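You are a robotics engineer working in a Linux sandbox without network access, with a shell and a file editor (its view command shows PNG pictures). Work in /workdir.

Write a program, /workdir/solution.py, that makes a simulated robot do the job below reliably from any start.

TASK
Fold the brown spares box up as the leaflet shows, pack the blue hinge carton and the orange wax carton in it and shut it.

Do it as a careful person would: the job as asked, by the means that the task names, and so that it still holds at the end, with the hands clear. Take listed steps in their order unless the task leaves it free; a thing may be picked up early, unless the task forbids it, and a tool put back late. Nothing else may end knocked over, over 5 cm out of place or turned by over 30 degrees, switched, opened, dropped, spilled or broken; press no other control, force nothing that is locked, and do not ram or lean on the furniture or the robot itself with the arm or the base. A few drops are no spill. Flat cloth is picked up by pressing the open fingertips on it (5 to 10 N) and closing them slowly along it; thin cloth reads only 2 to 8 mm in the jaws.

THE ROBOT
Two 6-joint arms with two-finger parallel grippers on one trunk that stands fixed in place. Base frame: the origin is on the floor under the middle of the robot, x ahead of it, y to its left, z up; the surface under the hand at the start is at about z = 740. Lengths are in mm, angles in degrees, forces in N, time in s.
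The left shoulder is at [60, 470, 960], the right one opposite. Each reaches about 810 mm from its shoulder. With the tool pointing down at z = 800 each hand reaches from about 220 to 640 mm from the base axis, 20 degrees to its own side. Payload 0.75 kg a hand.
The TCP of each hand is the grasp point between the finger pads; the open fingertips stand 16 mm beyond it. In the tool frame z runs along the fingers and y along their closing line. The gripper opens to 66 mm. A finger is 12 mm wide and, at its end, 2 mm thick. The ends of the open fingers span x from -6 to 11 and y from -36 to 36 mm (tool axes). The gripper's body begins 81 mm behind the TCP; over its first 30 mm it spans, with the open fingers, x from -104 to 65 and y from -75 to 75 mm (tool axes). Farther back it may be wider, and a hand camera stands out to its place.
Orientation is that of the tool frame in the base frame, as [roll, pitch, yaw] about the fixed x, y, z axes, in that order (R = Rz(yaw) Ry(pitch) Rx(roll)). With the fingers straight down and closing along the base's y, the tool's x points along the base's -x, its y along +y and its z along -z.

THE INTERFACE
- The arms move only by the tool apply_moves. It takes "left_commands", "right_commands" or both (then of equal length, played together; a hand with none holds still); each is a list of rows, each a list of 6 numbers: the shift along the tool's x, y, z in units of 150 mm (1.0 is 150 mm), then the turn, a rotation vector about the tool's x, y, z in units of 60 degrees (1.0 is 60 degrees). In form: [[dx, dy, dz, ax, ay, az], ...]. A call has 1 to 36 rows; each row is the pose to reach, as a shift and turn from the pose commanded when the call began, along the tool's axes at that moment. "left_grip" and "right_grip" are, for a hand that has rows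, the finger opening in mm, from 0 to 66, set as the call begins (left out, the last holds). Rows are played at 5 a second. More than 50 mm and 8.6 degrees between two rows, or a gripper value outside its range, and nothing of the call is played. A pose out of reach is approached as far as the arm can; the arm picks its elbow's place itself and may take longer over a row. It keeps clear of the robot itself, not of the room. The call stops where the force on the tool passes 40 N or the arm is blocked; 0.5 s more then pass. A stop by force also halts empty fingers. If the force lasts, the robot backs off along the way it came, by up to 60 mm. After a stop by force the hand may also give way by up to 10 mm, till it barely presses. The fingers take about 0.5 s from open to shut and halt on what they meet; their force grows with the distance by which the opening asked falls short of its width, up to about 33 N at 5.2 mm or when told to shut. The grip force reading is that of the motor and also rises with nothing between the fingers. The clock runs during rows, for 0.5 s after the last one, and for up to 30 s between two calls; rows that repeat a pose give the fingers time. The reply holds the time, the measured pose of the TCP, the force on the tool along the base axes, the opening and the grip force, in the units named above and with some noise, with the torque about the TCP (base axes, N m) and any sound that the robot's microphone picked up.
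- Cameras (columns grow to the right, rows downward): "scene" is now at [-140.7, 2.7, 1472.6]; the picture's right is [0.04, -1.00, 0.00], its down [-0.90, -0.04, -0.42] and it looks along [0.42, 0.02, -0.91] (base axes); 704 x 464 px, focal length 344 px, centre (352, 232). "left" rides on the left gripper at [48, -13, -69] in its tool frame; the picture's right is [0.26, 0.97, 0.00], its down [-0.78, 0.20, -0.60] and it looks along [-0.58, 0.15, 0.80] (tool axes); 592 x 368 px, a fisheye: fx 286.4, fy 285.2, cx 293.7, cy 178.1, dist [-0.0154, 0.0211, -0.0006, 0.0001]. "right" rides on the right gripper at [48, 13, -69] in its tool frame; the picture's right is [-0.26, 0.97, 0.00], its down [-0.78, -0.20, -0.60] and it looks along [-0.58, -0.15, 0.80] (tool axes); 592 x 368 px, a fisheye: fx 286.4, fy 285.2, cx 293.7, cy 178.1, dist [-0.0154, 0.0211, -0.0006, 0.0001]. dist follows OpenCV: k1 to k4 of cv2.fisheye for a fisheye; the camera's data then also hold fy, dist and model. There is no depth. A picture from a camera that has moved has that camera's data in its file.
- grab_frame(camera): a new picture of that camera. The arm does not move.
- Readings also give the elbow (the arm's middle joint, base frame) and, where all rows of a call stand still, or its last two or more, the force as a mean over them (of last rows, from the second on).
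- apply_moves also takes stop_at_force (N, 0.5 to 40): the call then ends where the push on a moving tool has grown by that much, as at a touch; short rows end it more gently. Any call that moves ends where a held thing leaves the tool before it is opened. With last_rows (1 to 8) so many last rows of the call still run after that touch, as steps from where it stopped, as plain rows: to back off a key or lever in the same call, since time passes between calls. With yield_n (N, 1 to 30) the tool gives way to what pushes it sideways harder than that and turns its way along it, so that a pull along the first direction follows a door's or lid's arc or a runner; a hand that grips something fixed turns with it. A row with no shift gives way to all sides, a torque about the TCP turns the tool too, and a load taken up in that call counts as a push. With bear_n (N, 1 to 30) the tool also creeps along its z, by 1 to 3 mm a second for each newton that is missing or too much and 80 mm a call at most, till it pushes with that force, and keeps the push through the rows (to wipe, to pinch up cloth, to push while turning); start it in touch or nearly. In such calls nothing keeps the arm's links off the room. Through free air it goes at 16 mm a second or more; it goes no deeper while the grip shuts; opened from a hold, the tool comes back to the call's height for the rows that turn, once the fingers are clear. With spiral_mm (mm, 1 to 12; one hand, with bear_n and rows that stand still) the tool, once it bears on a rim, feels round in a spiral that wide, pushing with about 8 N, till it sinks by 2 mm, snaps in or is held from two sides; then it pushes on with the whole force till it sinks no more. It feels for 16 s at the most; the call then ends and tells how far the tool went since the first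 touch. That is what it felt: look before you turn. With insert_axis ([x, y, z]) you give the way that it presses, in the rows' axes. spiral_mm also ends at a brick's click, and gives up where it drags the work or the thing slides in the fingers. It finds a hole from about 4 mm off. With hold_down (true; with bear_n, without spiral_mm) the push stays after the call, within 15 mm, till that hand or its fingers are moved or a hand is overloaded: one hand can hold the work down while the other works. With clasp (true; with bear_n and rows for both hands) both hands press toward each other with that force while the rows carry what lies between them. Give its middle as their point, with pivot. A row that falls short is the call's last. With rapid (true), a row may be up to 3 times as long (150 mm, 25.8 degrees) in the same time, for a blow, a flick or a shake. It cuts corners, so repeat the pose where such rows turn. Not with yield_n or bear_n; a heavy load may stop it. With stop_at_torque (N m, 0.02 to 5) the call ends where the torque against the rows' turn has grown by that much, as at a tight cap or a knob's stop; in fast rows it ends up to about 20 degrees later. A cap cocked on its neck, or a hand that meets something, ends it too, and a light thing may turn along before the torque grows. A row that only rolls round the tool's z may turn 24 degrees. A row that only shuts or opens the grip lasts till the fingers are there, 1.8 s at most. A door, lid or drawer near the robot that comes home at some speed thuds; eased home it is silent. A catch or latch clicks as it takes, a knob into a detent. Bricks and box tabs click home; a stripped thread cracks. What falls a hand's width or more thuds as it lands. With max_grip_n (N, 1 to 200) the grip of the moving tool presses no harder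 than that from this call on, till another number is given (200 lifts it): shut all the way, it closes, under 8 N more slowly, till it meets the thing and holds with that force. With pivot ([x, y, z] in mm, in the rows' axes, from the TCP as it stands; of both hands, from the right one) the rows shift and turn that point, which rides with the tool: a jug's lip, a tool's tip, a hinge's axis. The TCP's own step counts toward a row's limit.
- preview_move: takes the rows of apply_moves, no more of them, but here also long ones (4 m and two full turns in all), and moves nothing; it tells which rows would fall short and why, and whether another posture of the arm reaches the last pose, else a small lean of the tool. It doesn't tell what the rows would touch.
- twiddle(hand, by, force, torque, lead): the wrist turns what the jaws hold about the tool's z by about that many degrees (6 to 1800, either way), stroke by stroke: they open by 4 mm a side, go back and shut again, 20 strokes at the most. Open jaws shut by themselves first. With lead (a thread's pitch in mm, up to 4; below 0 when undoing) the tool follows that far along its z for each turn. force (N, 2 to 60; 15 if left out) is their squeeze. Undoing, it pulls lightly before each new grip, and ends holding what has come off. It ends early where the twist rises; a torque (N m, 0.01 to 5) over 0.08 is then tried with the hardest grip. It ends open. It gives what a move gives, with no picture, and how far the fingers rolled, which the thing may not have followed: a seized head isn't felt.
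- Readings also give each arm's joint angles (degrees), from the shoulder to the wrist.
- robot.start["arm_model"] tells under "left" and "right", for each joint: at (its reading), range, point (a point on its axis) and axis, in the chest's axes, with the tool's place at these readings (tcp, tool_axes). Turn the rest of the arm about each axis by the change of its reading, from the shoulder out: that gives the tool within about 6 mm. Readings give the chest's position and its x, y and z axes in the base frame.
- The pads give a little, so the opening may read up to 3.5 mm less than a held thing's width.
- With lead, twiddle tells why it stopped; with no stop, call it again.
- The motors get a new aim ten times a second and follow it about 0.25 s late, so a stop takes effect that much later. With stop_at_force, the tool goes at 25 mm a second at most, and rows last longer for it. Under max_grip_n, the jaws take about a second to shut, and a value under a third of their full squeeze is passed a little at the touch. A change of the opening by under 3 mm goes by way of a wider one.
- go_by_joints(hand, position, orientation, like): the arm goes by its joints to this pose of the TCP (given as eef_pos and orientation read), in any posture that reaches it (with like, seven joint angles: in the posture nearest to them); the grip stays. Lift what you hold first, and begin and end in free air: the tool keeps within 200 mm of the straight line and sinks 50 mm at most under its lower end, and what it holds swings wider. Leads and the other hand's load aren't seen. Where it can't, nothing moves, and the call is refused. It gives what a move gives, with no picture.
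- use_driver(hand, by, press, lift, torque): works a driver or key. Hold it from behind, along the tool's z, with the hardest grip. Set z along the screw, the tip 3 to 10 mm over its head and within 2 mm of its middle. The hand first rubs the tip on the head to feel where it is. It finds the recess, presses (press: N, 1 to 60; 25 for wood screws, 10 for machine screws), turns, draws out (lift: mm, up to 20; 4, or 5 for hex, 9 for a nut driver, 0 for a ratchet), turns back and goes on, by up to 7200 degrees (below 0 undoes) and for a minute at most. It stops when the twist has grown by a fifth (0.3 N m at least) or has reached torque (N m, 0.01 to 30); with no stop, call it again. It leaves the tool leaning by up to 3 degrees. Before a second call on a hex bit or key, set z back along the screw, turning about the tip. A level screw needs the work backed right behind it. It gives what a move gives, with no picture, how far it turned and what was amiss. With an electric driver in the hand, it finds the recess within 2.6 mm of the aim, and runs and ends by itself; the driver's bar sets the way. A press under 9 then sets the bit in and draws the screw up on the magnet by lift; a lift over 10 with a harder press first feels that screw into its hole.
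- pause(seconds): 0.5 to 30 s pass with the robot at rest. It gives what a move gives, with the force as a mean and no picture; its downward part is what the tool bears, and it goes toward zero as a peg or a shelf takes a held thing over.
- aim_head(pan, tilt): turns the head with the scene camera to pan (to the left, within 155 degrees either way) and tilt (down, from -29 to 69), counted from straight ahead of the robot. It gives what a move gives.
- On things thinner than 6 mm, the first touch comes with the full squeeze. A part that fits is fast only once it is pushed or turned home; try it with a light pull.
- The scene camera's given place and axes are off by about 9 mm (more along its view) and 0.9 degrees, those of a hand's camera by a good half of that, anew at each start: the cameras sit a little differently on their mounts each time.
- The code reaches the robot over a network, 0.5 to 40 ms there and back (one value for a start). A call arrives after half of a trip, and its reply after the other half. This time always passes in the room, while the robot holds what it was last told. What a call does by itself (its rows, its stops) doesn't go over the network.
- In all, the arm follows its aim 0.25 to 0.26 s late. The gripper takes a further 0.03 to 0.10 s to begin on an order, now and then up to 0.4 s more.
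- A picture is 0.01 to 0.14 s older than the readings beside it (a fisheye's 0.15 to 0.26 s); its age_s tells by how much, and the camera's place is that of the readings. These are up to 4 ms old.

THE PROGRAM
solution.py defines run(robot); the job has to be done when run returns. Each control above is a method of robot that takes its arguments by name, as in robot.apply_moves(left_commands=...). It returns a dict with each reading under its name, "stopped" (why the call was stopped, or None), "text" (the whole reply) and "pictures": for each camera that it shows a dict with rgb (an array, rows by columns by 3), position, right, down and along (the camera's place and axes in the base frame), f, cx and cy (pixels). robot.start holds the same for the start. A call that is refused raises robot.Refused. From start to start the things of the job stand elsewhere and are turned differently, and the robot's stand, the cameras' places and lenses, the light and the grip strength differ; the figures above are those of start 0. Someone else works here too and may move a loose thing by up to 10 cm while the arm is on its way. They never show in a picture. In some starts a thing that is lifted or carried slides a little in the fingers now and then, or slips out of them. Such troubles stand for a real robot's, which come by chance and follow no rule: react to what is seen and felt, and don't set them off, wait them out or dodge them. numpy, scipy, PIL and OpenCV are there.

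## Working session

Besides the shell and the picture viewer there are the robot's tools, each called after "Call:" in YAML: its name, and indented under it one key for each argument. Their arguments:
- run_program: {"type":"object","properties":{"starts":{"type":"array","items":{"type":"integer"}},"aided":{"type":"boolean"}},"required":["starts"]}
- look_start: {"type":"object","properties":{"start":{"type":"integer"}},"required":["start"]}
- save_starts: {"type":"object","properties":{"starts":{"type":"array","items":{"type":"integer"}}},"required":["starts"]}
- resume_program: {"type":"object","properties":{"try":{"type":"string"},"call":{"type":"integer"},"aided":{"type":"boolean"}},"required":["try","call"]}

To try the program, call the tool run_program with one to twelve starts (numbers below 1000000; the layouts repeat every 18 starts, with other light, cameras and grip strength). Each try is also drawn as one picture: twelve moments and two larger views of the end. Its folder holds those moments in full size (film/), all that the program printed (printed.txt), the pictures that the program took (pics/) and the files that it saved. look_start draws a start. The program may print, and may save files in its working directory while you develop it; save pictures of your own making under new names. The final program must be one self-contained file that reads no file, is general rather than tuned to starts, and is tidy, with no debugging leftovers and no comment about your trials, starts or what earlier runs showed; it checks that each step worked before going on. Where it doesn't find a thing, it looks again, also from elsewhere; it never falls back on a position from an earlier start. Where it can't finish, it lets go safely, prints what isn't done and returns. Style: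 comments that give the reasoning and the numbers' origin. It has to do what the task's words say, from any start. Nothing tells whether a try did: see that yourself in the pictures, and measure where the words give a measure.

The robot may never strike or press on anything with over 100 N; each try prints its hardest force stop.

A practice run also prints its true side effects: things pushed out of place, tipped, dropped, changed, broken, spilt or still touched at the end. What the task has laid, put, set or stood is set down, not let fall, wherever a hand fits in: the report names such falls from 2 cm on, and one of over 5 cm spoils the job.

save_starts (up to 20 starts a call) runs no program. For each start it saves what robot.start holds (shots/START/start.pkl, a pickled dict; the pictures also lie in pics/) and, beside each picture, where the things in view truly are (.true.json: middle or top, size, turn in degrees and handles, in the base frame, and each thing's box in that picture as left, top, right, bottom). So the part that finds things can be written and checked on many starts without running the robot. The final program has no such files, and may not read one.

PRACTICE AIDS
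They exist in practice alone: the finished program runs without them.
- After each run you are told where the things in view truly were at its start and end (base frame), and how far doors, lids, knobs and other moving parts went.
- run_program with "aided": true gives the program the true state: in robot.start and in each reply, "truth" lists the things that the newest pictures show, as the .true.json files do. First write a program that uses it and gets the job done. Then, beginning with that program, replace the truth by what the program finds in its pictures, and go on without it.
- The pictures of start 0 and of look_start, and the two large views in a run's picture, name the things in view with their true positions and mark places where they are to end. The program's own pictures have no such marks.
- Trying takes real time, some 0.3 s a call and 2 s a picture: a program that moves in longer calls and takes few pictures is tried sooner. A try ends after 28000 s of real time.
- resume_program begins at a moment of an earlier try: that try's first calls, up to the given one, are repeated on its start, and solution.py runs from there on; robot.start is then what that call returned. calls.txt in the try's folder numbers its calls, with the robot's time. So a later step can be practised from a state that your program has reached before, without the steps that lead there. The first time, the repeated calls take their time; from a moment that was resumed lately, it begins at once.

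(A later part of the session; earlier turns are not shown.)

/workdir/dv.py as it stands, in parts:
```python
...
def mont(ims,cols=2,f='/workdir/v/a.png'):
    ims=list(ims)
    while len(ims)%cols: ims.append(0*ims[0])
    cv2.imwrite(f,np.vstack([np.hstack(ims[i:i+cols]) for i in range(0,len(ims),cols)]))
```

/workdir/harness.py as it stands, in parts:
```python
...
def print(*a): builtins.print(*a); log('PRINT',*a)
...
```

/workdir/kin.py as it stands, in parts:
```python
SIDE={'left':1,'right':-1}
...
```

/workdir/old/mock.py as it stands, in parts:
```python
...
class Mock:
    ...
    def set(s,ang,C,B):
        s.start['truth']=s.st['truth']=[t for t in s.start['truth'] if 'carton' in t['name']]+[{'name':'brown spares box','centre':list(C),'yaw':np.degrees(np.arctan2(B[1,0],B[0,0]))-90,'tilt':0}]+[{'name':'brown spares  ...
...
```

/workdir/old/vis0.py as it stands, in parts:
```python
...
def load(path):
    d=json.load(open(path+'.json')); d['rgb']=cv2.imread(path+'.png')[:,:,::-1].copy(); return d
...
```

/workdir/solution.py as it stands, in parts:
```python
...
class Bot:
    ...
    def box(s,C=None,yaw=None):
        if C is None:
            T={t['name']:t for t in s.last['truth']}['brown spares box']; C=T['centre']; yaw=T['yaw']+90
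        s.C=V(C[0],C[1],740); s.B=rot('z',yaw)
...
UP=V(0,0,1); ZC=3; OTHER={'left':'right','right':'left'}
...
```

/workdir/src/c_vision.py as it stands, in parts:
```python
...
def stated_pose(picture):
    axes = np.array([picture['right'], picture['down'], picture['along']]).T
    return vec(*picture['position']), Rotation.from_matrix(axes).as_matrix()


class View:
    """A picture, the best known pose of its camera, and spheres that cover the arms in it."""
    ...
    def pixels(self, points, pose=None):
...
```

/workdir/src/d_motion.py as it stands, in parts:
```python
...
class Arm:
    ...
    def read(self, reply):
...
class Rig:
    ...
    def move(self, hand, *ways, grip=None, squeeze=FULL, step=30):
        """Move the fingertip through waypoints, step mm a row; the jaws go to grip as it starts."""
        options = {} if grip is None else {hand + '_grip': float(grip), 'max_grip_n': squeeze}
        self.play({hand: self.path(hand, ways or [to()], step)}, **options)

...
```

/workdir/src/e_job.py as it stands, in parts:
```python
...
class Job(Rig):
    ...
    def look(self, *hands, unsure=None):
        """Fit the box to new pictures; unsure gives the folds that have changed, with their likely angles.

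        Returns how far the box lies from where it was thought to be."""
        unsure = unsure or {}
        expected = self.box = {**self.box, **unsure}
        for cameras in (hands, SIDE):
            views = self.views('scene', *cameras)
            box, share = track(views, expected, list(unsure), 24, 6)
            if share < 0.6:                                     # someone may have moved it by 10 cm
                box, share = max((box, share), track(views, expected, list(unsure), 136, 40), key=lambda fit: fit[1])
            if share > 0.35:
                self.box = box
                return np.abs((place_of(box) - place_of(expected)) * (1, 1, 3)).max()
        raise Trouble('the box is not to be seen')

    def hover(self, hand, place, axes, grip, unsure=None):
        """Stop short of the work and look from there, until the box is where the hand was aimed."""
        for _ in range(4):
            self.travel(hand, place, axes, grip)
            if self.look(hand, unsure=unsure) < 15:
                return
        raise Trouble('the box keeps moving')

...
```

```bash
cd /workdir && sed -n 370,740p src/e_job.py
```

```text
        helper.tip = TIP
        self.travel('left', on_wall(141) + 45 * UP, pointing(-90, 58))
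        self.move('left', to(on_wall(141)))
        self.play({'left': self.path('left', [to(on_wall(146), push=-12 * UP), to(on_wall(160), push=-20 * UP)], 8),
                   hand: self.path(hand, [to(*at(152)[:2], -3 * UP)], 8)})
        self.call('pause', seconds=15)
        self.move('left', to(on_wall(146)), to(on_wall(138)), to(on_wall(141) + 60 * UP))
        self.press('left', 15, 200, 12)
        self.move(hand, *[at(angle, force=(angle - 94) / 65) for angle in arc(152, 94)])
        self.move(hand, to(), to(), to(), at(94, 200), grip=OPEN)
        self.let_go('left')
        self.stand_by(hand)
        self.look(hand, unsure={'back': 87, 'lid': 0, 'right wing': 0, 'front': self.box['front']})
        self.require('back', 80)

    # ------------------------------------------------------------------------- ears and side walls

    def fold_ears(self, hand):
        """Sweep both ears of one side round their upright creases with shut fingers."""
        arm, s = self.arms[hand], SIDE[hand]
        ears = {wall: f'{hand} {wall} ear' for wall in ('back', 'front')}
        # Azimuth, dip and roll at the start and the end of the sweep; they keep the hand clear of
        # the lid, of the table and of the other hand.
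        postures = {'back': vec((105, 40, 30), (62, 40, 90)), 'front': vec((70, 68, 10), (95, 38, 25))}

        def at(wall, angle, gap=3, force=0):
            folds, (first, last) = {wall: 91, ears[wall]: angle}, postures[wall] * (-s, 1, -s)
            u = WALL[wall] * (66.5 + np.interp(angle, [-10, 60], [19, 28]))
            return to(on_panel(folds, ears[wall], u, 153 * s, -CARD / 2 - gap),
                      pointing(*first + (last - first) * max(angle, 0) / 146),
                      panel_poses(folds)[ears[wall]][1][:, 2] * force)

        self.clamp_front(OTHER[hand], 62, PLACE_FOR_SIDES)
        self.look(hand, unsure={ear: self.box.get(ear, 0) for ear in ears.values()})
        for wall, ear in ears.items():
            start = self.box[ear]
            if start > 68:
                continue
            arm.tip = TIP
            place, axes, _ = at(wall, start, 20)
            self.travel(hand, place + (0, 25 * s * (wall == 'back'), 55), axes, 0)
            self.move(hand, to(place))
            for begin, end in ((start, 80), (80, 146)):
                self.move(hand, *[at(wall, angle, force=1.3) for angle in arc(begin, end, 10)])
            self.call('pause', seconds=2)
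            self.move(hand, *[at(wall, angle) for angle in arc(146, 65, 25)], to(at(wall, 65)[0] + (0, 20 * s, 50)))
        self.stand_by(hand)
        self.look(hand, unsure=dict.fromkeys(ears.values(), 80))
        for ear in ears.values():
            self.require(ear, 62)

    def side_posture(self, hand, dip):
        """Axes for the side walls: the jaws close across the wall, tilted out by 90 - dip."""
        return rot(X, SIDE[hand] * (dip - 90)) @ pointing(0, 83, 180)

    def on_side(self, hand, outer, rolled, force, radius, gap=2):
        """Waypoint behind the inner wall, radius mm from its crease, with the outer wall at one angle and
        the double crease above it rolled by another; the lower crease of the two takes most of that."""
        top, name = np.interp(rolled, [10, 20, 45, 115], [0, 4, 22, 90]), f'{hand} inner'
        folds = {f'{hand} outer': outer, f'{hand} top': top, name: rolled - top}
        return to(on_panel(folds, name, -6, SIDE[hand] * (178.1 + radius), -gap), self.side_posture(hand, 76),
                  panel_poses(folds)[name][1][:, 2] * force)

    def raise_side(self, hand):
        """Hook the outer finger under a side wall, stand it up and break the lower of its two top creases."""
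        arm, s = self.arms[hand], SIDE[hand]
        outer, top, inner = (f'{hand} {part}' for part in ('outer', 'top', 'inner'))
        at, axes, inward = partial(self.on_side, hand), self.side_posture(hand, 76), -s * Y
        self.clamp_front(OTHER[hand], 62, PLACE_FOR_SIDES)
        if sum(self.box.get(name, 0) for name in (outer, top, inner)) < 7:
            self.crank(hand, inner, -8, 178.1, 61.6, pointing(0, 82, 180))
        arm.tip = vec(2, -33 * s, 16)
        self.travel(hand, vec(-6, 254 * s, 40), axes, OPEN)
        self.move(hand, to(vec(-6, 250 * s, 15)), to(vec(-6, 247 * s, 2.5)), to(vec(-6, 233 * s, 2.5), push=inward))
        # The edge rides 10 mm up the finger at first; then the tip works its way down the wall's back.
        self.move(hand, *[to(at(angle, 19, 0, 61.6)[0] + 10 * axes[:, 2], push=3 * inward + 1.5 * UP)
                          for angle in arc(0, 24)], step=12)
        self.move(hand, *[at(angle, 20, 1.5, np.interp(angle, [24, 45, 70], [52, 46, 40])) for angle in arc(24, 70)],
                  at(75, 18, 1, 14), at(89, 22, 2, 14))
        # Pushed close to the double crease, its lower half gives first, which the tabs need to reach their slots.
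        self.move(hand, *[to(at(90, angle, 0, 13 + angle / 22)[0], push=3.5 * inward - 2 * sin(angle) * UP)
                          for angle in arc(22, 110)])
        self.move(hand, at(90, 70, 0, 18), at(70, 60, 0, 18), at(48, 55, 0, 20, 6), to(vec(-6, 160 * s, 115)))
        self.box[top] = 40
        self.look(hand, unsure={outer: 51, inner: 18})
        self.require(outer, 35)

    def lock_side(self, hand):
        """Roll the inner wall over the ears, squeeze the double wall and slide down it till the tabs click."""
        arm, s, opening = self.arms[hand], SIDE[hand], 28
        outer, top, inner = (f'{hand} {part}' for part in ('outer', 'top', 'inner'))
        at, clicks = partial(self.on_side, hand), self.clicks
        self.clamp_front(OTHER[hand], 62, PLACE_FOR_SIDES)
        # The back of the inner finger brings the wall up again and then wipes the inner wall down.
        arm.tip = vec(2, s * (opening / 2 + 1), 16)
        self.travel(hand, vec(-6, 160 * s, 115), self.side_posture(hand, 76), opening)
        self.move(hand, at(48, 55, 0, 18, 6))
        self.move(hand, *[at(angle, rolled, angle / 30, 17) for angle, rolled in ((65, 70), (80, 85), (90, 105))], step=10)
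        arm.tip = vec(2, -s * opening / 2, 16)
        self.move(hand, *[to(vec(-6, 109.5 * s, height), self.side_posture(hand, dip), (0, -3 * s, -3))
                          for height, dip in ((46, 78), (37, 86), (30, 90), (14, 90))], step=6)
        arm.tip = TIP
        for _ in range(3):
            # Rising while the jaws shut eases the tabs over the floor; a light grip then slides them home.
            self.move(hand, to(vec(-6, 105 * s, 24)), grip=0, step=3)
            self.move(hand, grip=0, squeeze=4)
            self.move(hand, to(vec(-6, 105.5 * s, 10), push=-6 * UP), step=3)
            if self.clicks > clicks:
                break
        self.move(hand, grip=30)
        self.lift(hand, 80)
        self.stand_by(hand)
        self.box.update({top: 84, inner: 96, f'{hand} front ear': 90, f'{hand} back ear': 90})
        self.look(hand, unsure={outer: 90})
        self.require(outer, 84)

    # ------------------------------------------------------------------------- the cartons

    def locate(self, name, views, base=TABLE):
        """The carton's place from the first of these views in which its outline fits, or None."""
        fits = [find_carton(view, name, self.box, base) for view in views]
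        return next((place for good in (0.88, 0.75) for place, fit in fits if fit > good), None)

    def find(self, name):
        """Look for a carton with the scene camera, then with its hand's camera from several places."""
        hand = CARTONS[name][0]
        place = self.locate(name, self.views('scene'))
        for x, y in ((330, 330), (480, 380), (350, 150)):
            if place:
                break
            self.arms[hand].tip = TIP
            pose = vec(x, y * SIDE[hand], TABLE + 250), pointing(0, 85)
            self.travel(hand, *relative(box_frame(self.box), pose), OPEN)
            place = self.locate(name, self.views(hand, 'scene'))
        if not place:
            raise Trouble(f'the {name} is not to be seen')
        return place

    def carton_grasp(self, hand, carton, lean, roll):
        """A pose that grips a carton across its width: at its middle, or as near to that as can be reached."""
        middle, R = relative(box_frame(self.box), box_frame(carton))
        for tilt, along in ((0, 0), (0, 15), (0, -15), (-12, 0), (12, 0), (-15, 20), (15, -20), (-15, -20), (15, 20)):
            place = middle + along * R[:, 0] + 5 * UP
            axes = self.upright(hand, place, R[:, 1], lean + tilt) @ rot(UP, roll)
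            if self.can_reach(hand, place, axes):
                return place, axes
        raise Trouble('the carton cannot be reached')

    def pick(self, name, carton, lean=0, roll=0):
        """Grip a carton and raise it just off the table; returns the hand's pose in the carton's frame."""
        hand, size = CARTONS[name][:2]
        self.arms[hand].tip = TIP
        for _ in range(4):
            place, axes = self.carton_grasp(hand, carton, lean, roll)
            self.travel(hand, place + 90 * UP, axes, OPEN)
            aimed_at, carton = carton, self.locate(name, self.views(hand)) or self.find(name)
            if np.linalg.norm(place_of(carton)[:2] - place_of(aimed_at)[:2]) < 20:
                break
        place, axes = self.carton_grasp(hand, carton, lean, roll)
        self.travel(hand, place + 40 * UP, axes)
        self.move(hand, to(place))
        self.move(hand, grip=30, squeeze=20)
        grasp = relative(relative(box_frame(self.box), box_frame(carton)), self.where(hand, measured=True))
        self.lift(hand, 14)
        self.check_load(name)
        return grasp

    def check_load(self, name):
        hand, size = CARTONS[name][:2]
        if abs(self.arms[hand].opening - size[1]) > 5:
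            raise Trouble(f'the {name} is not in the jaws')

    def park(self, name, carton):
        """Move a carton, low over the table, to where it is out of the way and easy to pick up."""
        hand, spot = CARTONS[name][0], PARKING[CARTONS[name][0]]
        offset = place_of(carton) - place_of(spot)
        if np.linalg.norm(offset[:2]) < 20 and abs(sin(offset[2])) < sin(20):
            return carton
        grasp = self.pick(name, carton)
        poses = [compose(relative(box_frame(self.box), box_frame({**spot, 'yaw': yaw})), grasp) for yaw in (90, -90)]
        place, axes = min(poses, key=lambda pose: abs(joints_for(hand, self.in_base(hand, *pose))[5]))
        self.carry(name, place + 14 * UP, axes)
        self.move(hand, to(place + 0.5 * UP))
        self.move(hand, to(), to(), to(), to(place + 100 * UP), grip=OPEN)
        return spot

    def carry(self, name, place, axes):
        """Take a held carton to a pose along a level line, with the wrist turning the way it can."""
        hand = CARTONS[name][0]
        arm, start = self.arms[hand], self.where(hand)[0]
        middle = arm.true_pose((arm.aimed + arm.readings_for(self.in_base(hand, place, axes))) / 2)
        self.move(hand, to((start + place) / 2, relative(box_frame(self.box), middle)[1]), to(place, axes))
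        self.check_load(name)

    def park_cartons(self):
        """Park each carton as soon as the blank has left its spot free."""
        for name, (hand, *_) in CARTONS.items():
            spot = relative(box_frame(self.box), box_frame(PARKING[hand]))
            ends = spot[0] + np.outer((-30, 0, 30), spot[1][:, 0])
            if name not in self.parked and max(depth_in(panel, ends).max() for panel in NAMES) < -35:
                self.stand_by(hand)
                self.park(name, self.find(name))
                self.stand_by(hand)
                self.parked.add(name)

    def packed(self, name):
        """Whether the carton lies flat on the box's floor. Only then do two cameras agree on its place."""
        places = [self.locate(name, [view], TABLE + CARD) for view in self.views(CARTONS[name][0], 'scene')]
        if not all(places):
            return False
        near, far = (relative(box_frame(self.box), box_frame(place))[0] for place in places)
        return abs(near[0]) < 45 and abs(near[1]) < 80 and np.linalg.norm(near - far) < 12

    def pack(self, name):
        """Lay a carton lengthwise from front to back in its hand's half of the box."""
        hand = CARTONS[name][0]
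        arm, s = self.arms[hand], SIDE[hand]
        if self.arms['left'].holding or self.arms['right'].holding:
            for either in SIDE:
                self.stand_by(either)
        # The hand leans toward the robot with its bracket on that side, to stay clear of the open lid.
        carton = self.park(name, self.find(name))
        grasp = self.pick(name, carton, 15, 180)
        self.look()
        place, axes = max((compose((vec(2, 36 * s, CARD + 0.5), rot(UP, yaw)), grasp) for yaw in (0, 180)),
                          key=lambda pose: pose[1][0, 0])
        self.carry(name, vec(-30, 185 * s, place[2] + 11), axes)
        self.move(hand, to(vec(-25, 175 * s, 92)), to(vec(-20, place[1], 92)), to(place + 70 * UP))
        self.check_load(name)
        self.move(hand, to(place + 8 * UP), to(place))
        self.move(hand, grip=min(OPEN, arm.opening + 8))
        self.move(hand, to(place + 30 * UP), to(place + (-25, 0, 100)))
        self.move(hand, to(vec(-60, 150 * s, 190), pointing(-60 * s, 70, 90 * s)), grip=OPEN)
        packed = self.packed(name)
        self.stand_by(hand)
        if not packed:
            raise Trouble(f'the {name} does not lie flat in the box')

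    # ------------------------------------------------------------------------- the lid

    def fold_flap(self):
        """Clamp the tuck flap from the side and roll it forward; of 115 degrees about half stay."""
        hand, arm = 'right', self.arms['right']
        self.clamp_front('left', 30, PLACE_FOR_LID)
        self.look(hand, unsure={name: self.box.get(name, 0) for name in ('lid', 'flap')})
        start = self.box['flap']

        def at(angle, v=80):
            return to(on_panel({**self.box, 'flap': angle}, 'flap', 286, -v),
                      rot(Y, 90 - self.box['back'] - self.box['lid'] - angle) @ pointing(90, 0, 180))

        arm.tip = TIP
        self.travel(hand, *at(start, 170)[:2], 50)
        self.move(hand, at(start))
        self.move(hand, grip=0, squeeze=15)
        self.move(hand, *map(at, arc(start, 115)))
        self.move(hand, *map(at, arc(115, 62)))
        self.move(hand, to(), to(), to(), at(62, 170), grip=30)
        self.stand_by(hand)
        self.look(hand, unsure={'lid': self.box['lid'], 'flap': 58, 'right wing': self.box['right wing']})
        self.require('flap', 45)

    def fold_wing(self, hand):
        """Push a wing round with the back of a finger, then pinch it nearly flat against the lid,
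        so that it stays at about 87 degrees and goes in by itself."""
        arm, s, name, opening = self.arms[hand], SIDE[hand], f'{hand} wing', 56
        if not self.arms[OTHER[hand]].holding:
            self.clamp_front(OTHER[hand], 30, PLACE_FOR_LID)
            self.look(hand, unsure={'lid': self.box['lid'], name: self.box.get(name, 0)})

        def at(angle, gap=2, radius=42):
            # The push also tips back wall and lid forward, until it points along their creases.
            tipped = np.interp(angle, [0, 15, 40, 90], [0, 1, 1, 0])
            folds = {'back': self.box['back'] + 4 * tipped, 'lid': self.box['lid'] + 6 * tipped, name: angle}
            return to(on_panel(folds, name, 182, s * (97.6 + radius), -gap),
                      pointing(-s * np.interp(angle, [0, 90], [100, 90]), 20),
                      panel_poses(folds)[name][1][:, 2] * np.interp(angle, [0, 15, 40, 90], [0, 5, 5, 3.5]))

        arm.tip = vec(2, -s * (opening / 2 + 1), 16)
        self.travel(hand, *at(0, 25, 90)[:2], opening)
        self.move(hand, at(0, 15))
        for begin in (0, 45, 90):
            self.move(hand, *map(at, arc(begin, begin + 45)))
        arm.tip, place = TIP, on_panel(self.box, 'lid', 190, 67 * s, 5)
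        self.move(hand, *[to(place)] * 5, grip=12)
        self.move(hand, to(place), to(place - 15 * X), grip=OPEN)
        self.move(hand, to(place + (-15, 80 * s, 15)))
        self.stand_by(hand)
        self.look(hand, unsure={'lid': self.box['lid'], name: 87})
        self.require(name, 80)

    def shut_lid(self):
        """Bend the flap well under, carry the lid down with the flap pinched to it, and press it shut."""
        hand, arm, v, tucked = 'right', self.arms['right'], -15, 112

        def at(lid, flap, across=0, along=0, gap=1.5, back=90):
            return to(on_panel({'back': back, 'lid': lid, 'flap': flap}, 'flap', 291, v, -gap),
                      rot(Y, min(33 - lid, 5)) @ pointing(90, np.interp(lid, [0, 28], [62, 78])),
                      vec(-cos(lid), 0, -sin(lid)) * across + vec(sin(lid), 0, -cos(lid)) * along)

        def on_lid(angle):
            return on_panel({'back': 90, 'lid': angle}, 'lid', 227, v, -CARD / 2)

        self.stand_by(hand)
        self.look(hand, unsure={name: self.box[name] for name in ('lid', 'flap')})
        arm.tip = vec(4, 22, 16)
        place, axes, _ = at(self.box['lid'], self.box['flap'], gap=12, back=self.box['back'])
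        self.travel(hand, place + (0, -90, 30), axes, 44)
        self.move(hand, to(place))
        self.move(hand, at(14, self.box['flap'] + 10, 1.5, 2), at(22, 90, 1.5, 6), at(28, tucked, 1.5, 8), step=12)
        arm.tip = vec(4, 18.5, 16)
        self.move(hand, *[at(28, tucked, 1.5, 8)] * 2, grip=35)
        self.move(hand, at(28, tucked, 1.5))
        for begin, end in ((28, 60), (60, 75)):
            self.move(hand, *[at(lid, tucked, 2) for lid in arc(begin, end, 6)])
        # The flap's end is inside the front wall now; the finger on the lid does the rest.
        arm.tip = vec(4, -18.5, 16)
        self.move(hand, to(on_lid(77), pointing(90, 78), -2 * UP))
        self.move(hand, grip=60)
        self.move(hand, to(on_lid(91), rot(Y, 8) @ pointing(90, 78), -6 * UP), step=8)
        self.call('pause', seconds=20)              # the lid's crease relaxes meanwhile
        self.move(hand, to(on_lid(91) + 10 * UP))
        self.lift(hand, 50)
        self.stand_by(hand)
        self.box['flap'] = 88
        self.look(*SIDE, unsure={'lid': 90, 'left wing': 90, 'right wing': 90})
        self.require('lid', 85)

    # ------------------------------------------------------------------------- the whole

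    def steps(self):
        """The leaflet's order: long walls, ears, side walls, contents, wings and flap, lid."""
        steps = [('find the blank', self.survey),
                 ('move the cartons aside', self.park_cartons),
                 ('bring the blank within reach', self.fetch_blank),
                 ('start the back wall', partial(self.start_wall, 'back')),
                 ('move the cartons aside', self.park_cartons),
                 ('start the front wall', partial(self.start_wall, 'front')),
                 ('fold up the front wall', self.fold_front),
                 ('fold up the back wall', self.fold_back)]
        steps += [(f'fold in the {hand} ears', partial(self.fold_ears, hand)) for hand in ('left', 'right')]
        for hand in ('right', 'left'):
            steps += [(f'raise the {hand} wall', partial(self.raise_side, hand)),
                      (f'lock the {hand} wall', partial(self.lock_side, hand))]
        steps += [(f'pack the {name}', partial(self.pack, name)) for name in CARTONS]
        steps += [('fold the tuck flap', self.fold_flap)]
        steps += [(f'fold the {hand} wing', partial(self.fold_wing, hand)) for hand in ('right', 'left')]
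        return steps + [('shut the lid', self.shut_lid)]

    def attempt(self, what, step):
        """Do one step. After trouble the hands back off, and the step starts again from what is seen then."""
        for again in range(4):
            try:
                if again and step != self.survey:
                    self.look(*SIDE, unsure={name: self.box[name] for name in NAMES if name in self.box and 'top' not in name})
                step()
                return True
            except (Trouble, self.robot.Refused) as trouble:
                print(f'Trying to {what}: {trouble}')
                self.back_off()
        return False

    parked = set()
```

```bash
cd /workdir && cat harness.py mk.py lg.py mock.py dv.py; wc -l model.py
```

```text
# ---- development harness (not part of the final program)
import pickle, sys, builtins, traceback, time
np.set_printoptions(precision=1, suppress=True, linewidth=200)
_f=open('log.txt','w')
def log(*a): builtins.print(*a,file=_f,flush=True)
def print(*a): builtins.print(*a); log('PRINT',*a)
TN={'front wall':'front','back wall':'back','tuck flap':'flap','lid':'lid'}
for _s in SIDE: TN.update({f'{_s} front ear':f'{_s} front ear',f'{_s} back ear':f'{_s} back ear',f'{_s} outer wall':f'{_s} outer',f'{_s} wall top':f'{_s} top',f'{_s} inner wall':f'{_s} inner',f'{_s} lid wing':f'{_s} wing'})
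def ab(k): return k if ' ' not in k else ''.join(w[0] for w in k.split())
def truebox(T):
    b={}; A=[];B=[]
    for t in T or []:
        if t['name']=='brown spares box': b.update(x=t['centre'][0],y=t['centre'][1],yaw=t['yaw']+90,tilt=t['tilt']); A.append((0,0)); B.append(t['centre'][:2])
        elif 'now' in t and t['name'].startswith('brown'):
            n=TN[t['name'][17:]]; b[n]=t['now']; a={'front':(-66.5,0),'back':(66.5,0),'left outer':(0,108.3),'right outer':(0,-108.3)}.get(n)
            if a: A.append(a); B.append(t['pivot'][:2])
    if len(A)>=3 and 'x' in b:
        A=np.array(A);B=np.array(B); a=(A-A.mean(0))@[1,1j]; c=(B-B.mean(0))@[1,1j]; y=np.degrees(np.angle((c*a.conj()).sum()))
        b['yaw']=float(np.clip(y,b['yaw']-.5,b['yaw']+.5)); b['x'],b['y']=B.mean(0)-rot(UP,b['yaw'])[:2,:2]@A.mean(0)
    return b
class Spy:
    def __init__(s,r): s.r=r; s.n=0; s.start=r.start; s.Refused=r.Refused; s.last=r.start; s.T={}
    def __getattr__(s,k):
        def f(**a):
            o=getattr(s.r,k)(**a); s.n+=1
            if 'left_ft_force' in o: s.last=o
            s.T.update({t['name']:t for t in o.get('truth',[])})
            if o.get('stopped'): log('STOP',s.n,o['stopped'][:90])
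            for key in o:
                if key=='heard' or 'reach' in key: log('NOTE',s.n,key,o[key])
            return o
        return f
def I(v): return '['+' '.join(str(int(round(x))) for x in v)+']'
class Dev(Job):
    shown={}; looks=[]; taken=[]
    def play(s,paths,**k):
        try: Job.play(s,paths,**k)
        finally:
            f=sys._getframe(1)
            tr=f.f_code.co_name=='travel'
            while f.f_code.co_name in ('move','lift','travel'): f=f.f_back
            b=truebox(s.robot.T.values()); ch={k:v for k,v in b.items() if abs(v-s.shown.get(k,0))>=(1.5 if k!='yaw' else .7)}; s.shown.update(ch)
            log(f"#{s.robot.n}{'~' if tr else ' '}{f.f_code.co_name}:{f.f_lineno-f.f_code.co_firstlineno}",*[f"{h[0].upper()}{I(s.where(h,True)[0])} e{s.where(h,True)[0]-s.where(h)[0]} F{I(rot(UP,-s.box['yaw'])@s.robot.last[h+'_ft_force'])} w{s.arms[h].opening:.1f}" for h in paths],'|',*[f'{ab(k)}={v:.0f}' for k,v in ch.items()])
    def view(s,c):
        v=Job.view(s,c); s.taken.append(dict(n=s.robot.n,cam=c,picture=v.picture,pose=v.pose,middles=v.middles,radii=v.radii,q=s.arms[c].q if c in SIDE else None,truth=list(s.robot.T.values()),box=dict(s.box))); return v
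    def look(s,*h,**k):
        i=len(s.taken); before=dict(s.box)
        try: return Job.look(s,*h,**k)
        finally:
            b=truebox(s.robot.T.values()); s.looks.append(dict(n=s.robot.n,views=(i,len(s.taken)),before=before,unsure=k.get('unsure') or {},after=dict(s.box),truth=b))
            log(f'LOOK{len(s.looks)-1} #{s.robot.n}',place_of(s.box),'err',place_of(s.box)-place_of(b) if 'x' in b else '',*[f"{ab(n)}={s.box.get(n,0):.0f}/{b.get(n,999):.0f}" for n in NAMES[1:] if n in (k.get('unsure') or {}) or abs(s.box.get(n,0)-b.get(n,s.box.get(n,0)))>5])
    def locate(s,name,views,*a):
        o=Job.locate(s,name,views,*a); t=s.robot.T.get(name); log('CARTON',name[:4],len(s.taken)-1,o and place_of(o),t and (t['centre'],t['yaw'],t['tilt']),['%.2f'%find_carton(v,name,s.box,*a)[1] for v in views]); return o
    def calibrate(s,*a):
        Job.calibrate(s,*a); b=truebox(s.robot.T.values()); log('CAL',place_of(s.box),place_of(b) if 'x' in b else '',s.scene_error)
        for h in SIDE: log('   ',s.arms[h].errors)
def run(robot):
    r=Spy(robot); job=Dev(r); steps=job.steps(); saved={}; first=0
    if STATE:
        first,r.n,A,J=pickle.loads(STATE); vars(job).update(J)
        for h in A: vars(job.arms[h]).update(A[h])
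    try:
        for i,(what,step) in enumerate(steps):
            if i<first: continue
            saved[i]=pickle.dumps((i,r.n,{h:vars(a) for h,a in job.arms.items()},{k:v for k,v in vars(job).items() if k not in ('robot','arms')}))
            log(f'STEP {i} {what} after call {r.n} t={r.last["t"]:.0f}')
            if i>=LAST: break
            if not job.attempt(what,step): print('gave up',what); break
        else: print('DONE')
    except Exception: builtins.print(traceback.format_exc()[-400:])
    pickle.dump(saved,open('saved.pkl','wb'))
    for t in job.taken: t['picture']={**t['picture'],'rgb':cv2.imencode('.png',t['picture']['rgb'])[1]}
    pickle.dump((job.taken,job.looks),open('pics.pkl','wb'))
# usage: mk.py [final | LAST [run step]]
import sys,glob,pickle,re
src=''.join(open(f).read() for f in sorted(glob.glob('/workdir/src/[a-y]_*.py')))
if sys.argv[1:2]==['final']: src+=open('/workdir/src/z_run.py').read()
else:
    st=None
    if len(sys.argv)>3:
        st=pickle.load(open(glob.glob(f'/workdir/runs/{sys.argv[2]}*')[0]+'/saved.pkl','rb'))[int(sys.argv[3])]; print('resume at call',pickle.loads(st)[1])
    src+=f'STATE={st!r}\nLAST={sys.argv[1] if len(sys.argv)>1 else 99}\n'+open('/workdir/harness.py').read()
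    import os
    if os.environ.get('TRIES'): src=src.replace('for again in range(4)','for again in range(%s)'%os.environ['TRIES'])
open('/workdir/solution.py','w').write(src); compile(src,'s','exec')
import sys,glob,re
# lg.py RUN [steps a:b] [v]   brief: steps, looks, notes; v: all moves but travel; vv: all
a,b=map(int,sys.argv[2].split(':')) if len(sys.argv)>2 and ':' in sys.argv[2] else (0,99); v=sys.argv[-1].count('v'); st=0
for l in open(sorted(glob.glob(f'runs/{sys.argv[1]}*'))[0]+'/log.txt'):
    l=re.sub(' +',' ',l.rstrip(' |\n')).replace('[ ','[').replace(' ]',']')
    if l.startswith('STEP'): st=int(l.split()[1])
    if not a<=st<b: continue
    if l[0]=='#':
        if v==0 or (v==1 and '~' in l and '|' not in l): continue
        l=re.sub(r'(-?\d+\.\d*)(?=[ \]].*F\[)',lambda m:str(round(float(m.group(1)))),l)
        if v==1: l=re.sub(r' F\[.*?\]','',l); l=re.sub(r'^#\d+ ?','',l)
    print(l)
"""Kinematic stand-in: checks reach, joint limits and clearances of the whole plan for a layout."""
exec(open('/workdir/dv.py').read())
from scipy.spatial import cKDTree
import functools
_m=open('/workdir/model.py').read(); exec(_m[_m.index('def _boxpts'):_m.index('def pdist')].replace('def hand(','@functools.lru_cache(None)\ndef handpts('))
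def pdist(P,sh,i):
    Q=(P-sh.shifts[i])@sh.turns[i]; return np.hypot(np.maximum(-depth_in(NAMES[i],Q),0),Q[:,2]-1.5)-1.5
def here():
    f=sys._getframe(1); o=[]
    while f:
        if f.f_code.co_filename.endswith('e_job.py') or f.f_code.co_name=='travel': o.append(f'{f.f_code.co_name}:{f.f_lineno-f.f_code.co_firstlineno}')
        f=f.f_back
    return o
class Mock:
    class Refused(Exception): pass
    def __init__(s,n):
        s.start=pickle.load(open(f'/workdir/shots/{n}/start.pkl','rb')); s.T={}
        for c in ('scene','left','right'): s.T.update({t['name']:t for t in json.load(open(f'/workdir/shots/{n}/pics/000_{c}.true.json'))['things']})
        s.st=dict(s.start); s.n=s.pics=0; s.q={h:jq(s.st,h) for h in SIDE}; s.c={h:tool_pose(h,s.q[h]) for h in SIDE}; s.held={}
        s.cart={k:dict(x=s.T[k]['centre'][0],y=s.T[k]['centre'][1],yaw=s.T[k]['yaw']) for k in CARTONS}
    def check(s,h,W):
        job=s.job; sh=Shape(job.box); w=s.st[h+'_grip_width']; p,R=s.c[h]; q=s.q[h]; free=W is not None and s.free
        def note(k,d): W[k]=min(W.get(k,99),round(float(d)))
        if q[1]>70 or q[2]>178 or q[2]<12 or q[4]>126 or q[4]<-105 or abs(q[3])>175 or abs(q[5])>175: W['limit']=q.round()
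        pts={n:P@R.T+p for n,P in handpts(round(w),h).items()}
        for n,P in pts.items():
            d=np.hypot(np.maximum(P[:,0]-176,0),np.maximum(abs(P[:,2]-812)-23,0)).min()
            if d<8: note(n+'-chest',d)
            if n[0]!='f' and P[:,2].min()<748: note(n+'-table',P[:,2].min()-740)
            if P[:,0].max()>610 : note(n+'-far',610-P[:,0].max())
            for k,c in s.cart.items():
                if k in s.held: continue
                Q=(P-box_frame(c)[0])@box_frame(c)[1]-(0,0,9); d=np.linalg.norm(np.maximum(abs(Q)-CARTONS[k][1]/2,0),axis=1).min()
                if d<(4 if 'pick' in s.at or 'park' in s.at or 'pack' in s.at else 20): note(n+'-'+k[:4],d)
            if free:
                for i in range(len(NAMES)):
                    d=pdist(P,sh,i).min()
                    if d<8: note(n+'-'+NAMES[i],d)
        for k in s.held:
            c=compose(s.c[CARTONS[k][0]],s.held[k]); z=CARTONS[k][1]/2; P=_boxpts((-z[0],z[0]),(-z[1],z[1]),(0,2*z[2]))@c[1].T+c[0]
            for i in range(1,len(NAMES)):
                d=pdist(P,sh,i).min()
                if d<6: note(k[:4]+'-'+NAMES[i],d)
        o=OTHER[h]; B=np.vstack(list(handpts(round(s.st[o+'_grip_width']),o).values()))[::3]@s.c[o][1].T+s.c[o][0]
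        d=cKDTree(B).query(np.vstack(list(pts.values()))[::3],distance_upper_bound=30)[0].min()
        if d<25: note('HANDS',d)
    def finish(s,h,W):
        if W: print(' ',s.n,h[0],s.at,*[f'{k} {v}' for k,v in W.items()])
        p,R=s.c[h]; s.st[h+'_eef_pos']=list(p); s.st[h+'_orientation']=list(Rotation.from_matrix(R).as_euler('xyz',degrees=True)); s.st[h+'_joint angles']=list(np.insert(s.q[h],2,0))
    def apply_moves(s,**k):
        s.n+=1; s.st=dict(s.st); json.dumps(k); s.at=' '.join(here()[:3]); s.free=any(w in s.at for w in ('travel','pack','carry'))
        for h in SIDE:
            rows=k.get(h+'_commands'); W={}
            if rows is None: continue
            if h+'_grip' in k:
                g=k[h+'_grip']; m=k.get('max_grip_n'); name=[n for n in CARTONS if CARTONS[n][0]==h][0]
                if name in s.held: c=compose(s.c[h],s.held.pop(name)); s.cart[name]=dict(x=c[0][0],y=c[0][1],yaw=np.degrees(np.arctan2(c[1][1,0],c[1][0,0])))
                if (g,m)==(30,20): g=CARTONS[name][1][1]; s.held[name]=relative(s.c[h],box_frame(s.cart[name]))
                s.st[h+'_grip_width']=60 if m==12 else 55.7 if (g,m)==(44,200) else max(g,1.9)
            p0,R0=s.c[h]
            for r in rows:
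                c=p0+R0@np.array(r[:3])*150,R0@turn(60*np.array(r[3:])); assert steps_needed(s.c[h],c,50,8.6)==1
                q=joints_for(h,c,s.q[h])
                if np.abs(q-s.q[h]).max()>25: W['jump']=q.round()
                s.c[h]=c; s.q[h]=q; s.check(h,W)
            s.finish(h,W)
        s.st['t']+=0.5+0.2*len(k.get('left_commands') or k['right_commands']); return s.st
    def go_by_joints(s,hand,position,orientation,like):
        s.n+=1; s.at='BYJ '+' '.join(here()[:3]); s.free=True; W={}
        for q in np.linspace(s.q[hand],joints_for(hand,(np.array(position),Rotation.from_euler('xyz',orientation,degrees=True).as_matrix()),np.delete(like,2)),15):
            s.q[hand]=q; s.c[hand]=tool_pose(hand,q); s.check(hand,W)
        s.finish(hand,W); s.st['t']+=2; return s.st
    def aim_head(s,pan,tilt): s.n+=1; return s.st
    def pause(s,seconds): s.n+=1; s.st['t']+=seconds; return s.st
class Fake(Job):
    def view(s,c): s.robot.pics+=1
    def look(s,*h,unsure=None,**k): s.box={**s.box,**(unsure or {})}; s.views('scene',*h); s.clicks+=1; return 0
    def find_blank(s): t=s.robot.T['brown spares box']; s.box=dict(x=t['centre'][0],y=t['centre'][1],yaw=t['yaw']+90); s.views('scene')
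    def calibrate(s,shots,scene):
        if len(shots)<2*len(CALIBRATION_VIEWS): print('  shots',[h[0] for h,_,_ in shots])
        if os.environ.get('Q'): print(*[f'{h} {q.round()}' for h,_,q in shots],sep='\n')
    def locate(s,name,*a): return s.robot.cart[name]
    def call(s,*a,**k): s.clicks+=1; return Job.call(s,*a,**k)
if __name__=='__main__':
    last=int(sys.argv[1])
    for n in map(int,sys.argv[2:]):
        m=Mock(n); job=m.job=Fake(m); job.box=dict(x=300,y=0,yaw=0)
        for what,step in job.steps()[:last]:
            try: step()
            except Trouble as e: print('  TROUBLE',what,e)
        print('layout',n,m.n,'calls',m.pics,'pics',round(m.st['t']),'s')
# dev: loads the sources into this namespace
import glob,pickle,json,time,sys,os
for _f in sorted(glob.glob('/workdir/src/[a-y]_*.py')): exec(compile(open(_f).read(),_f,'exec'))
np.set_printoptions(precision=1,suppress=True,linewidth=200)
def jq(r,h): return np.delete(np.array(r[h+'_joint angles'],float),2)
TN={'front wall':'front','back wall':'back','tuck flap':'flap','lid':'lid'}
for _s in SIDE: TN.update({f'{_s} front ear':f'{_s} front ear',f'{_s} back ear':f'{_s} back ear',f'{_s} outer wall':f'{_s} outer',f'{_s} wall top':f'{_s} top',f'{_s} inner wall':f'{_s} inner',f'{_s} lid wing':f'{_s} wing'})
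def truebox(T):
    b={}
    for t in T:
        if t['name']=='brown spares box': b.update(x=t['centre'][0],y=t['centre'][1],yaw=t['yaw']+90)
        elif 'now' in t and t['name'].startswith('brown'): b[TN[t['name'][17:]]]=t['now']
    return b
def draw(view,box,pose=None,z=3,crop=True):
    sh=Shape(box); m,l,k,s=view.expected(sh,pose); px,n=view.lines(sh,m,l,s,pose)
    im=cv2.resize(view.picture['rgb'][:,:,::-1],None,fx=z*view.scale,fy=z*view.scale,interpolation=cv2.INTER_CUBIC); im=(255*(im/255)**.75).astype('uint8')
    M=view.match(sh,3,pose); ok=set(M[0][np.abs(view.misfit(sh,M,pose))<1])
    for i,p,nn,kk in zip(m,px,n,k):
        c=((p+.5)*z-.5); cv2.circle(im,tuple((c*16).astype(int).tolist()),20,[(255,255,0),(0,255,0),(255,255,255)][kk] if i in ok else (0,0,255),-1,cv2.LINE_AA,4)
    if not view.fisheye and crop:
        c=np.clip(((px.min(0)+px.max(0))/2).astype(int),(148,92),view.size-(148,92)).astype(int); im=im[(c[1]-92)*z:(c[1]+92)*z,(c[0]-148)*z:(c[0]+148)*z]
    elif view.fisheye: im=im[::-1,::-1]
    return np.ascontiguousarray(im)
def mont(ims,cols=2,f='/workdir/v/a.png'):
    ims=list(ims)
    while len(ims)%cols: ims.append(0*ims[0])
    cv2.imwrite(f,np.vstack([np.hstack(ims[i:i+cols]) for i in range(0,len(ims),cols)]))
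64 model.py
```

```bash
cd /workdir && time python3 mock.py 99 3 2>&1 | cut -c1-220; python3 - <<'E'
import json
for n in range(18):
    T={}
    for c in ('scene','left','right'): T.update({t['name']:t for t in json.load(open(f'/workdir/shots/{n}/pics/000_{c}.true.json'))['things']})
    print(n,[(k[:12],[round(x) for x in (t.get('centre') or t.get('top'))[:2]],round(t.get('yaw',0))) for k,t in T.items() if 'now' not in t])
print([(k,t.get('size')) for k,t in T.items() if 'now' not in t])
E
```

```text
  81 l let_go:9 start_wall:5 HANDS 22
  115 l press:8 fold_back:14 cam-blue 3 f+-blue 20 f--blue 19
  116 r travel:13 fold_back:18 d405-far -39
  117 r travel:13 fold_back:18 d405-far -41 rail-far -16 f+-far -4
  118 r travel:13 fold_back:18 f+-far -8 rail-far -18 cam-far -24
  119 r fold_back:19 cam-far -25
  120 r fold_back:22 cam-far -13
  121 r fold_back:23 cam-far -5
  126 l let_go:9 fold_back:30 cam-blue 12
  133 l press:8 fold_back:38 cam-blue 6
  136 l let_go:9 fold_back:41 cam-blue 12
  149 l travel:13 fold_ears:23 rail-far -13
  150 l fold_ears:24 rail-far -12
  198 r raise_side:17 HANDS 20
  232 l raise_side:17 HANDS 20
  247 r let_go:6 stand_by:3 pack:6 f+-front 0 f+-right top 8 f+-right inner 8 f--front -1 f--right top 8
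  248 r let_go:7 stand_by:3 pack:6 f+-right top 8 f+-right inner 8
  262 l pack:16 f+-floor 8 f--floor 7
  263 l pack:17 f+-blue 4 f+-floor 8 f--floor 7 f--left top 7 f--left inner 7
  280 r pack:17 f--oran 4
  289 l clamp_front:9 fold_flap:3 f--blue 7
  312 r travel:13 stand_by:5 fold_wing:25 f--right wing 2
  316 l travel:13 stand_by:5 clamp_front:5 rail-flap 2
  318 r travel:13 hover:3 clamp_front:8 f+-right wing 6 rail-flap 1
  319 r travel:13 hover:3 clamp_front:8 rail-flap 1
  333 l travel:13 stand_by:5 fold_wing:25 f+-left wing 2
  337 r travel:13 stand_by:5 shut_lid:12 rail-flap 2 f+-flap 8
  353 r travel:13 stand_by:5 shut_lid:32 f--flap -1 rail-flap 6 f--right wing 2
layout 3 354 calls 93 pics 675 s
0 [('brown spares', [314, 32], -121), ('blue hinge c', [344, 340], -114), ('brown spares', [318, 30], -121), ('orange wax c', [314, -330], 132)]
1 [('brown spares', [342, 55], -52), ('blue hinge c', [361, 361], -173), ('brown spares', [345, 58], -52), ('orange wax c', [458, -244], -54)]
2 [('brown spares', [301, -116], -73), ('blue hinge c', [240, 282], -167), ('brown spares', [305, -115], -73), ('orange wax c', [247, -415], 42)]
3 [('brown spares', [304, 30], -93), ('blue hinge c', [433, 365], 136), ('brown spares', [308, 30], -93), ('orange wax c', [458, -264], 51)]
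4 [('brown spares', [323, -35], -83), ('blue hinge c', [309, 369], -119), ('brown spares', [327, -35], -83), ('orange wax c', [487, -360], 146)]
5 [('brown spares', [327, 47], -65), ('blue hinge c', [431, 392], -19), ('brown spares', [331, 49], -65), ('orange wax c', [425, -275], 124)]
6 [('brown spares', [348, 142], -58), ('blue hinge c', [398, 430], 151), ('brown spares', [351, 144], -58), ('orange wax c', [399, -249], 51)]
7 [('brown spares', [357, 13], -123), ('blue hinge c', [319, 422], 35), ('brown spares', [361, 11], -123), ('orange wax c', [579, -344], -177)]
8 [('brown spares', [266, -6], -99), ('blue hinge c', [310, 402], 28), ('brown spares', [270, -7], -99), ('orange wax c', [461, -260], -80)]
9 [('brown spares', [317, 32], -120), ('blue hinge c', [416, 393], 44), ('brown spares', [321, 30], -120), ('orange wax c', [350, -379], 29)]
10 [('brown spares', [300, 29], -96), ('blue hinge c', [343, 354], 82), ('brown spares', [304, 28], -96), ('orange wax c', [306, -318], 164)]
11 [('brown spares', [358, 20], -63), ('blue hinge c', [368, 291], 166), ('brown spares', [362, 22], -63), ('orange wax c', [398, -280], 38)]
12 [('brown spares', [341, 122], -89), ('blue hinge c', [498, 336], 79), ('brown spares', [345, 122], -89), ('orange wax c', [380, -221], -162)]
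13 [('brown spares', [324, 65], -71), ('blue hinge c', [284, 465], 26), ('brown spares', [328, 67], -71), ('orange wax c', [300, -294], -122)]
14 [('brown spares', [295, 38], -115), ('blue hinge c', [473, 330], 97), ('brown spares', [299, 36], -115), ('orange wax c', [275, -303], -147)]
15 [('brown spares', [292, 29], -96), ('blue hinge c', [303, 360], -152), ('brown spares', [296, 29], -96), ('orange wax c', [298, -305], -57)]
16 [('brown spares', [320, -149], -121), ('blue hinge c', [265, 294], -10), ('brown spares', [324, -151], -121), ('orange wax c', [408, -461], -1)]
17 [('brown spares', [322, -34], -116), ('blue hinge c', [385, 331], -161), ('brown spares', [326, -36], -116), ('orange wax c', [401, -324], -158)]
[('brown spares box', [216.0, 133.0, 3.0]), ('blue hinge carton', [100.0, 52.0, 19.0]), ('brown spares box inside', [172.0, 106.0]), ('orange wax carton', [90.0, 45.0, 18.0])]
real	0m15.574s
user	0m15.678s
sys	0m0.047s
```

View /workdir/start0/pics/000_scene.png

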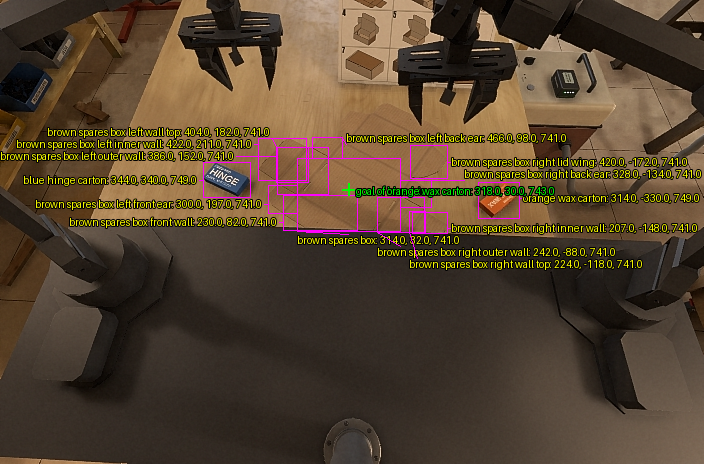

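```bash
cd /workdir && cat > rp.py <<'E'
def rp(f,*pairs):
    f='/workdir/src/'+f if not f.startswith('/') else f
    s=open(f).read()
    for a,b in zip(pairs[::2],pairs[1::2]):
        assert s.count(a)==1,(s.count(a),a)
        s=s.replace(a,b)
    open(f,'w').write(s)
E
python3 - <<'E'
from rp import rp
rp('e_job.py',
"{'x': 290, 'y': 345, 'yaw': 90}","{'x': 325, 'y': 440, 'yaw': 90}",
"def clamp_front(self, hand, v, destination=None):","def clamp_front(self, hand, v, destination):",
"""        self.hover(hand, place + 75 * UP, axes, 44)
        self.move(hand, to(place, axes))""","""        # The hand comes and goes by the front, since the bent flap overhangs the box.
        self.hover(hand, place + (-35, 30 * s, 75), axes, 44)
        self.move(hand, to(place + 50 * UP, axes), to(place))""",
"""            self.move(hand, to(), to(), to(), to(place + 75 * UP), grip=30)""",
"""            self.move(hand, to(), to(), to(), to(place + 50 * UP), to(place + (-35, 30 * SIDE[hand], 75)), grip=30)""",
"to(place + (-15, 80 * s, 15))","to(place + (-15, 120 * s, 25))",
"""
    parked = set()
""","",
"""class Job(Rig):

""","""class Job(Rig):

    def __init__(self, robot):
        super().__init__(robot)
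        self.parked = set()

""")
E
sed -i "s/note(n+'-far',610-P\[:,0\].max())/note(n+'-far',610-P[:,0].max()); W['at']=P[P[:,0].argmax()].round()/" mock.py
time python3 mock.py 99 3 2>&1 | cut -c1-220
```

```text
  81 l let_go:9 start_wall:5 HANDS 22
  116 r travel:13 fold_back:18 d405-far -39 at [ 649. -260.  971.]
  117 r travel:13 fold_back:18 d405-far -41 at [ 626. -218.  895.] rail-far -16 f+-far -4
  118 r travel:13 fold_back:18 f+-far -8 at [ 634. -225.  857.] rail-far -18 cam-far -24
  119 r fold_back:19 cam-far -25 at [ 627. -140.  828.]
  120 r fold_back:22 cam-far -13 at [ 615. -144.  860.]
  121 r fold_back:23 cam-far -5 at [ 615. -144.  860.]
  149 l travel:13 fold_ears:23 rail-far -13 at [623. 257. 900.]
  150 l fold_ears:24 rail-far -12 at [622. 229. 845.]
  198 r raise_side:17 HANDS 21
  232 l raise_side:17 HANDS 21
  247 r let_go:6 stand_by:3 pack:6 f+-front 2 f+-right top 6 f+-right inner 6 f--front -1 f--right top 6 f--right inner 7
  248 r let_go:7 stand_by:3 pack:6 f+-right top 6 f+-right inner 6 f--front 7
  262 l pack:16 f+-floor 8 f--floor 8
  263 l pack:17 f+-blue 4 f+-floor 8 f--floor 8 f--left top 7 f--left inner 7
  280 r pack:17 f--oran 4
  289 l clamp_front:10 fold_flap:3 f--blue 7
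  290 l clamp_front:11 fold_flap:3 f--blue 18
  353 r travel:13 stand_by:5 shut_lid:32 f--flap -1 rail-flap 6 f--right wing 2
layout 3 354 calls 93 pics 678 s
real	0m16.146s
user	0m16.073s
sys	0m0.050s
```

```bash
cd /workdir && cat > t.py <<'E'
exec(open('dv.py').read())
ims=[]
for n in range(18):
    s=pickle.load(open(f'shots/{n}/start.pkl','rb')); p=s['pictures']['scene']; v=View(p,stated_pose(p),np.zeros((0,4)))
    im=np.ascontiguousarray(p['rgb'][:,:,::-1])
    for P in [(634,-225),(649,-260),(627,-140)]:
        c=v.pixels(np.array([[*P,740.]]))[0]; cv2.circle(im,tuple(c.astype(int).tolist()),3,(0,0,255),-1)
    im=im[0:180,260:580].copy(); cv2.putText(im,str(n),(5,170),0,.6,(255,255,255),2); ims.append(im)
mont(ims,4)
E
python3 t.py
```

```text
(no output)
```

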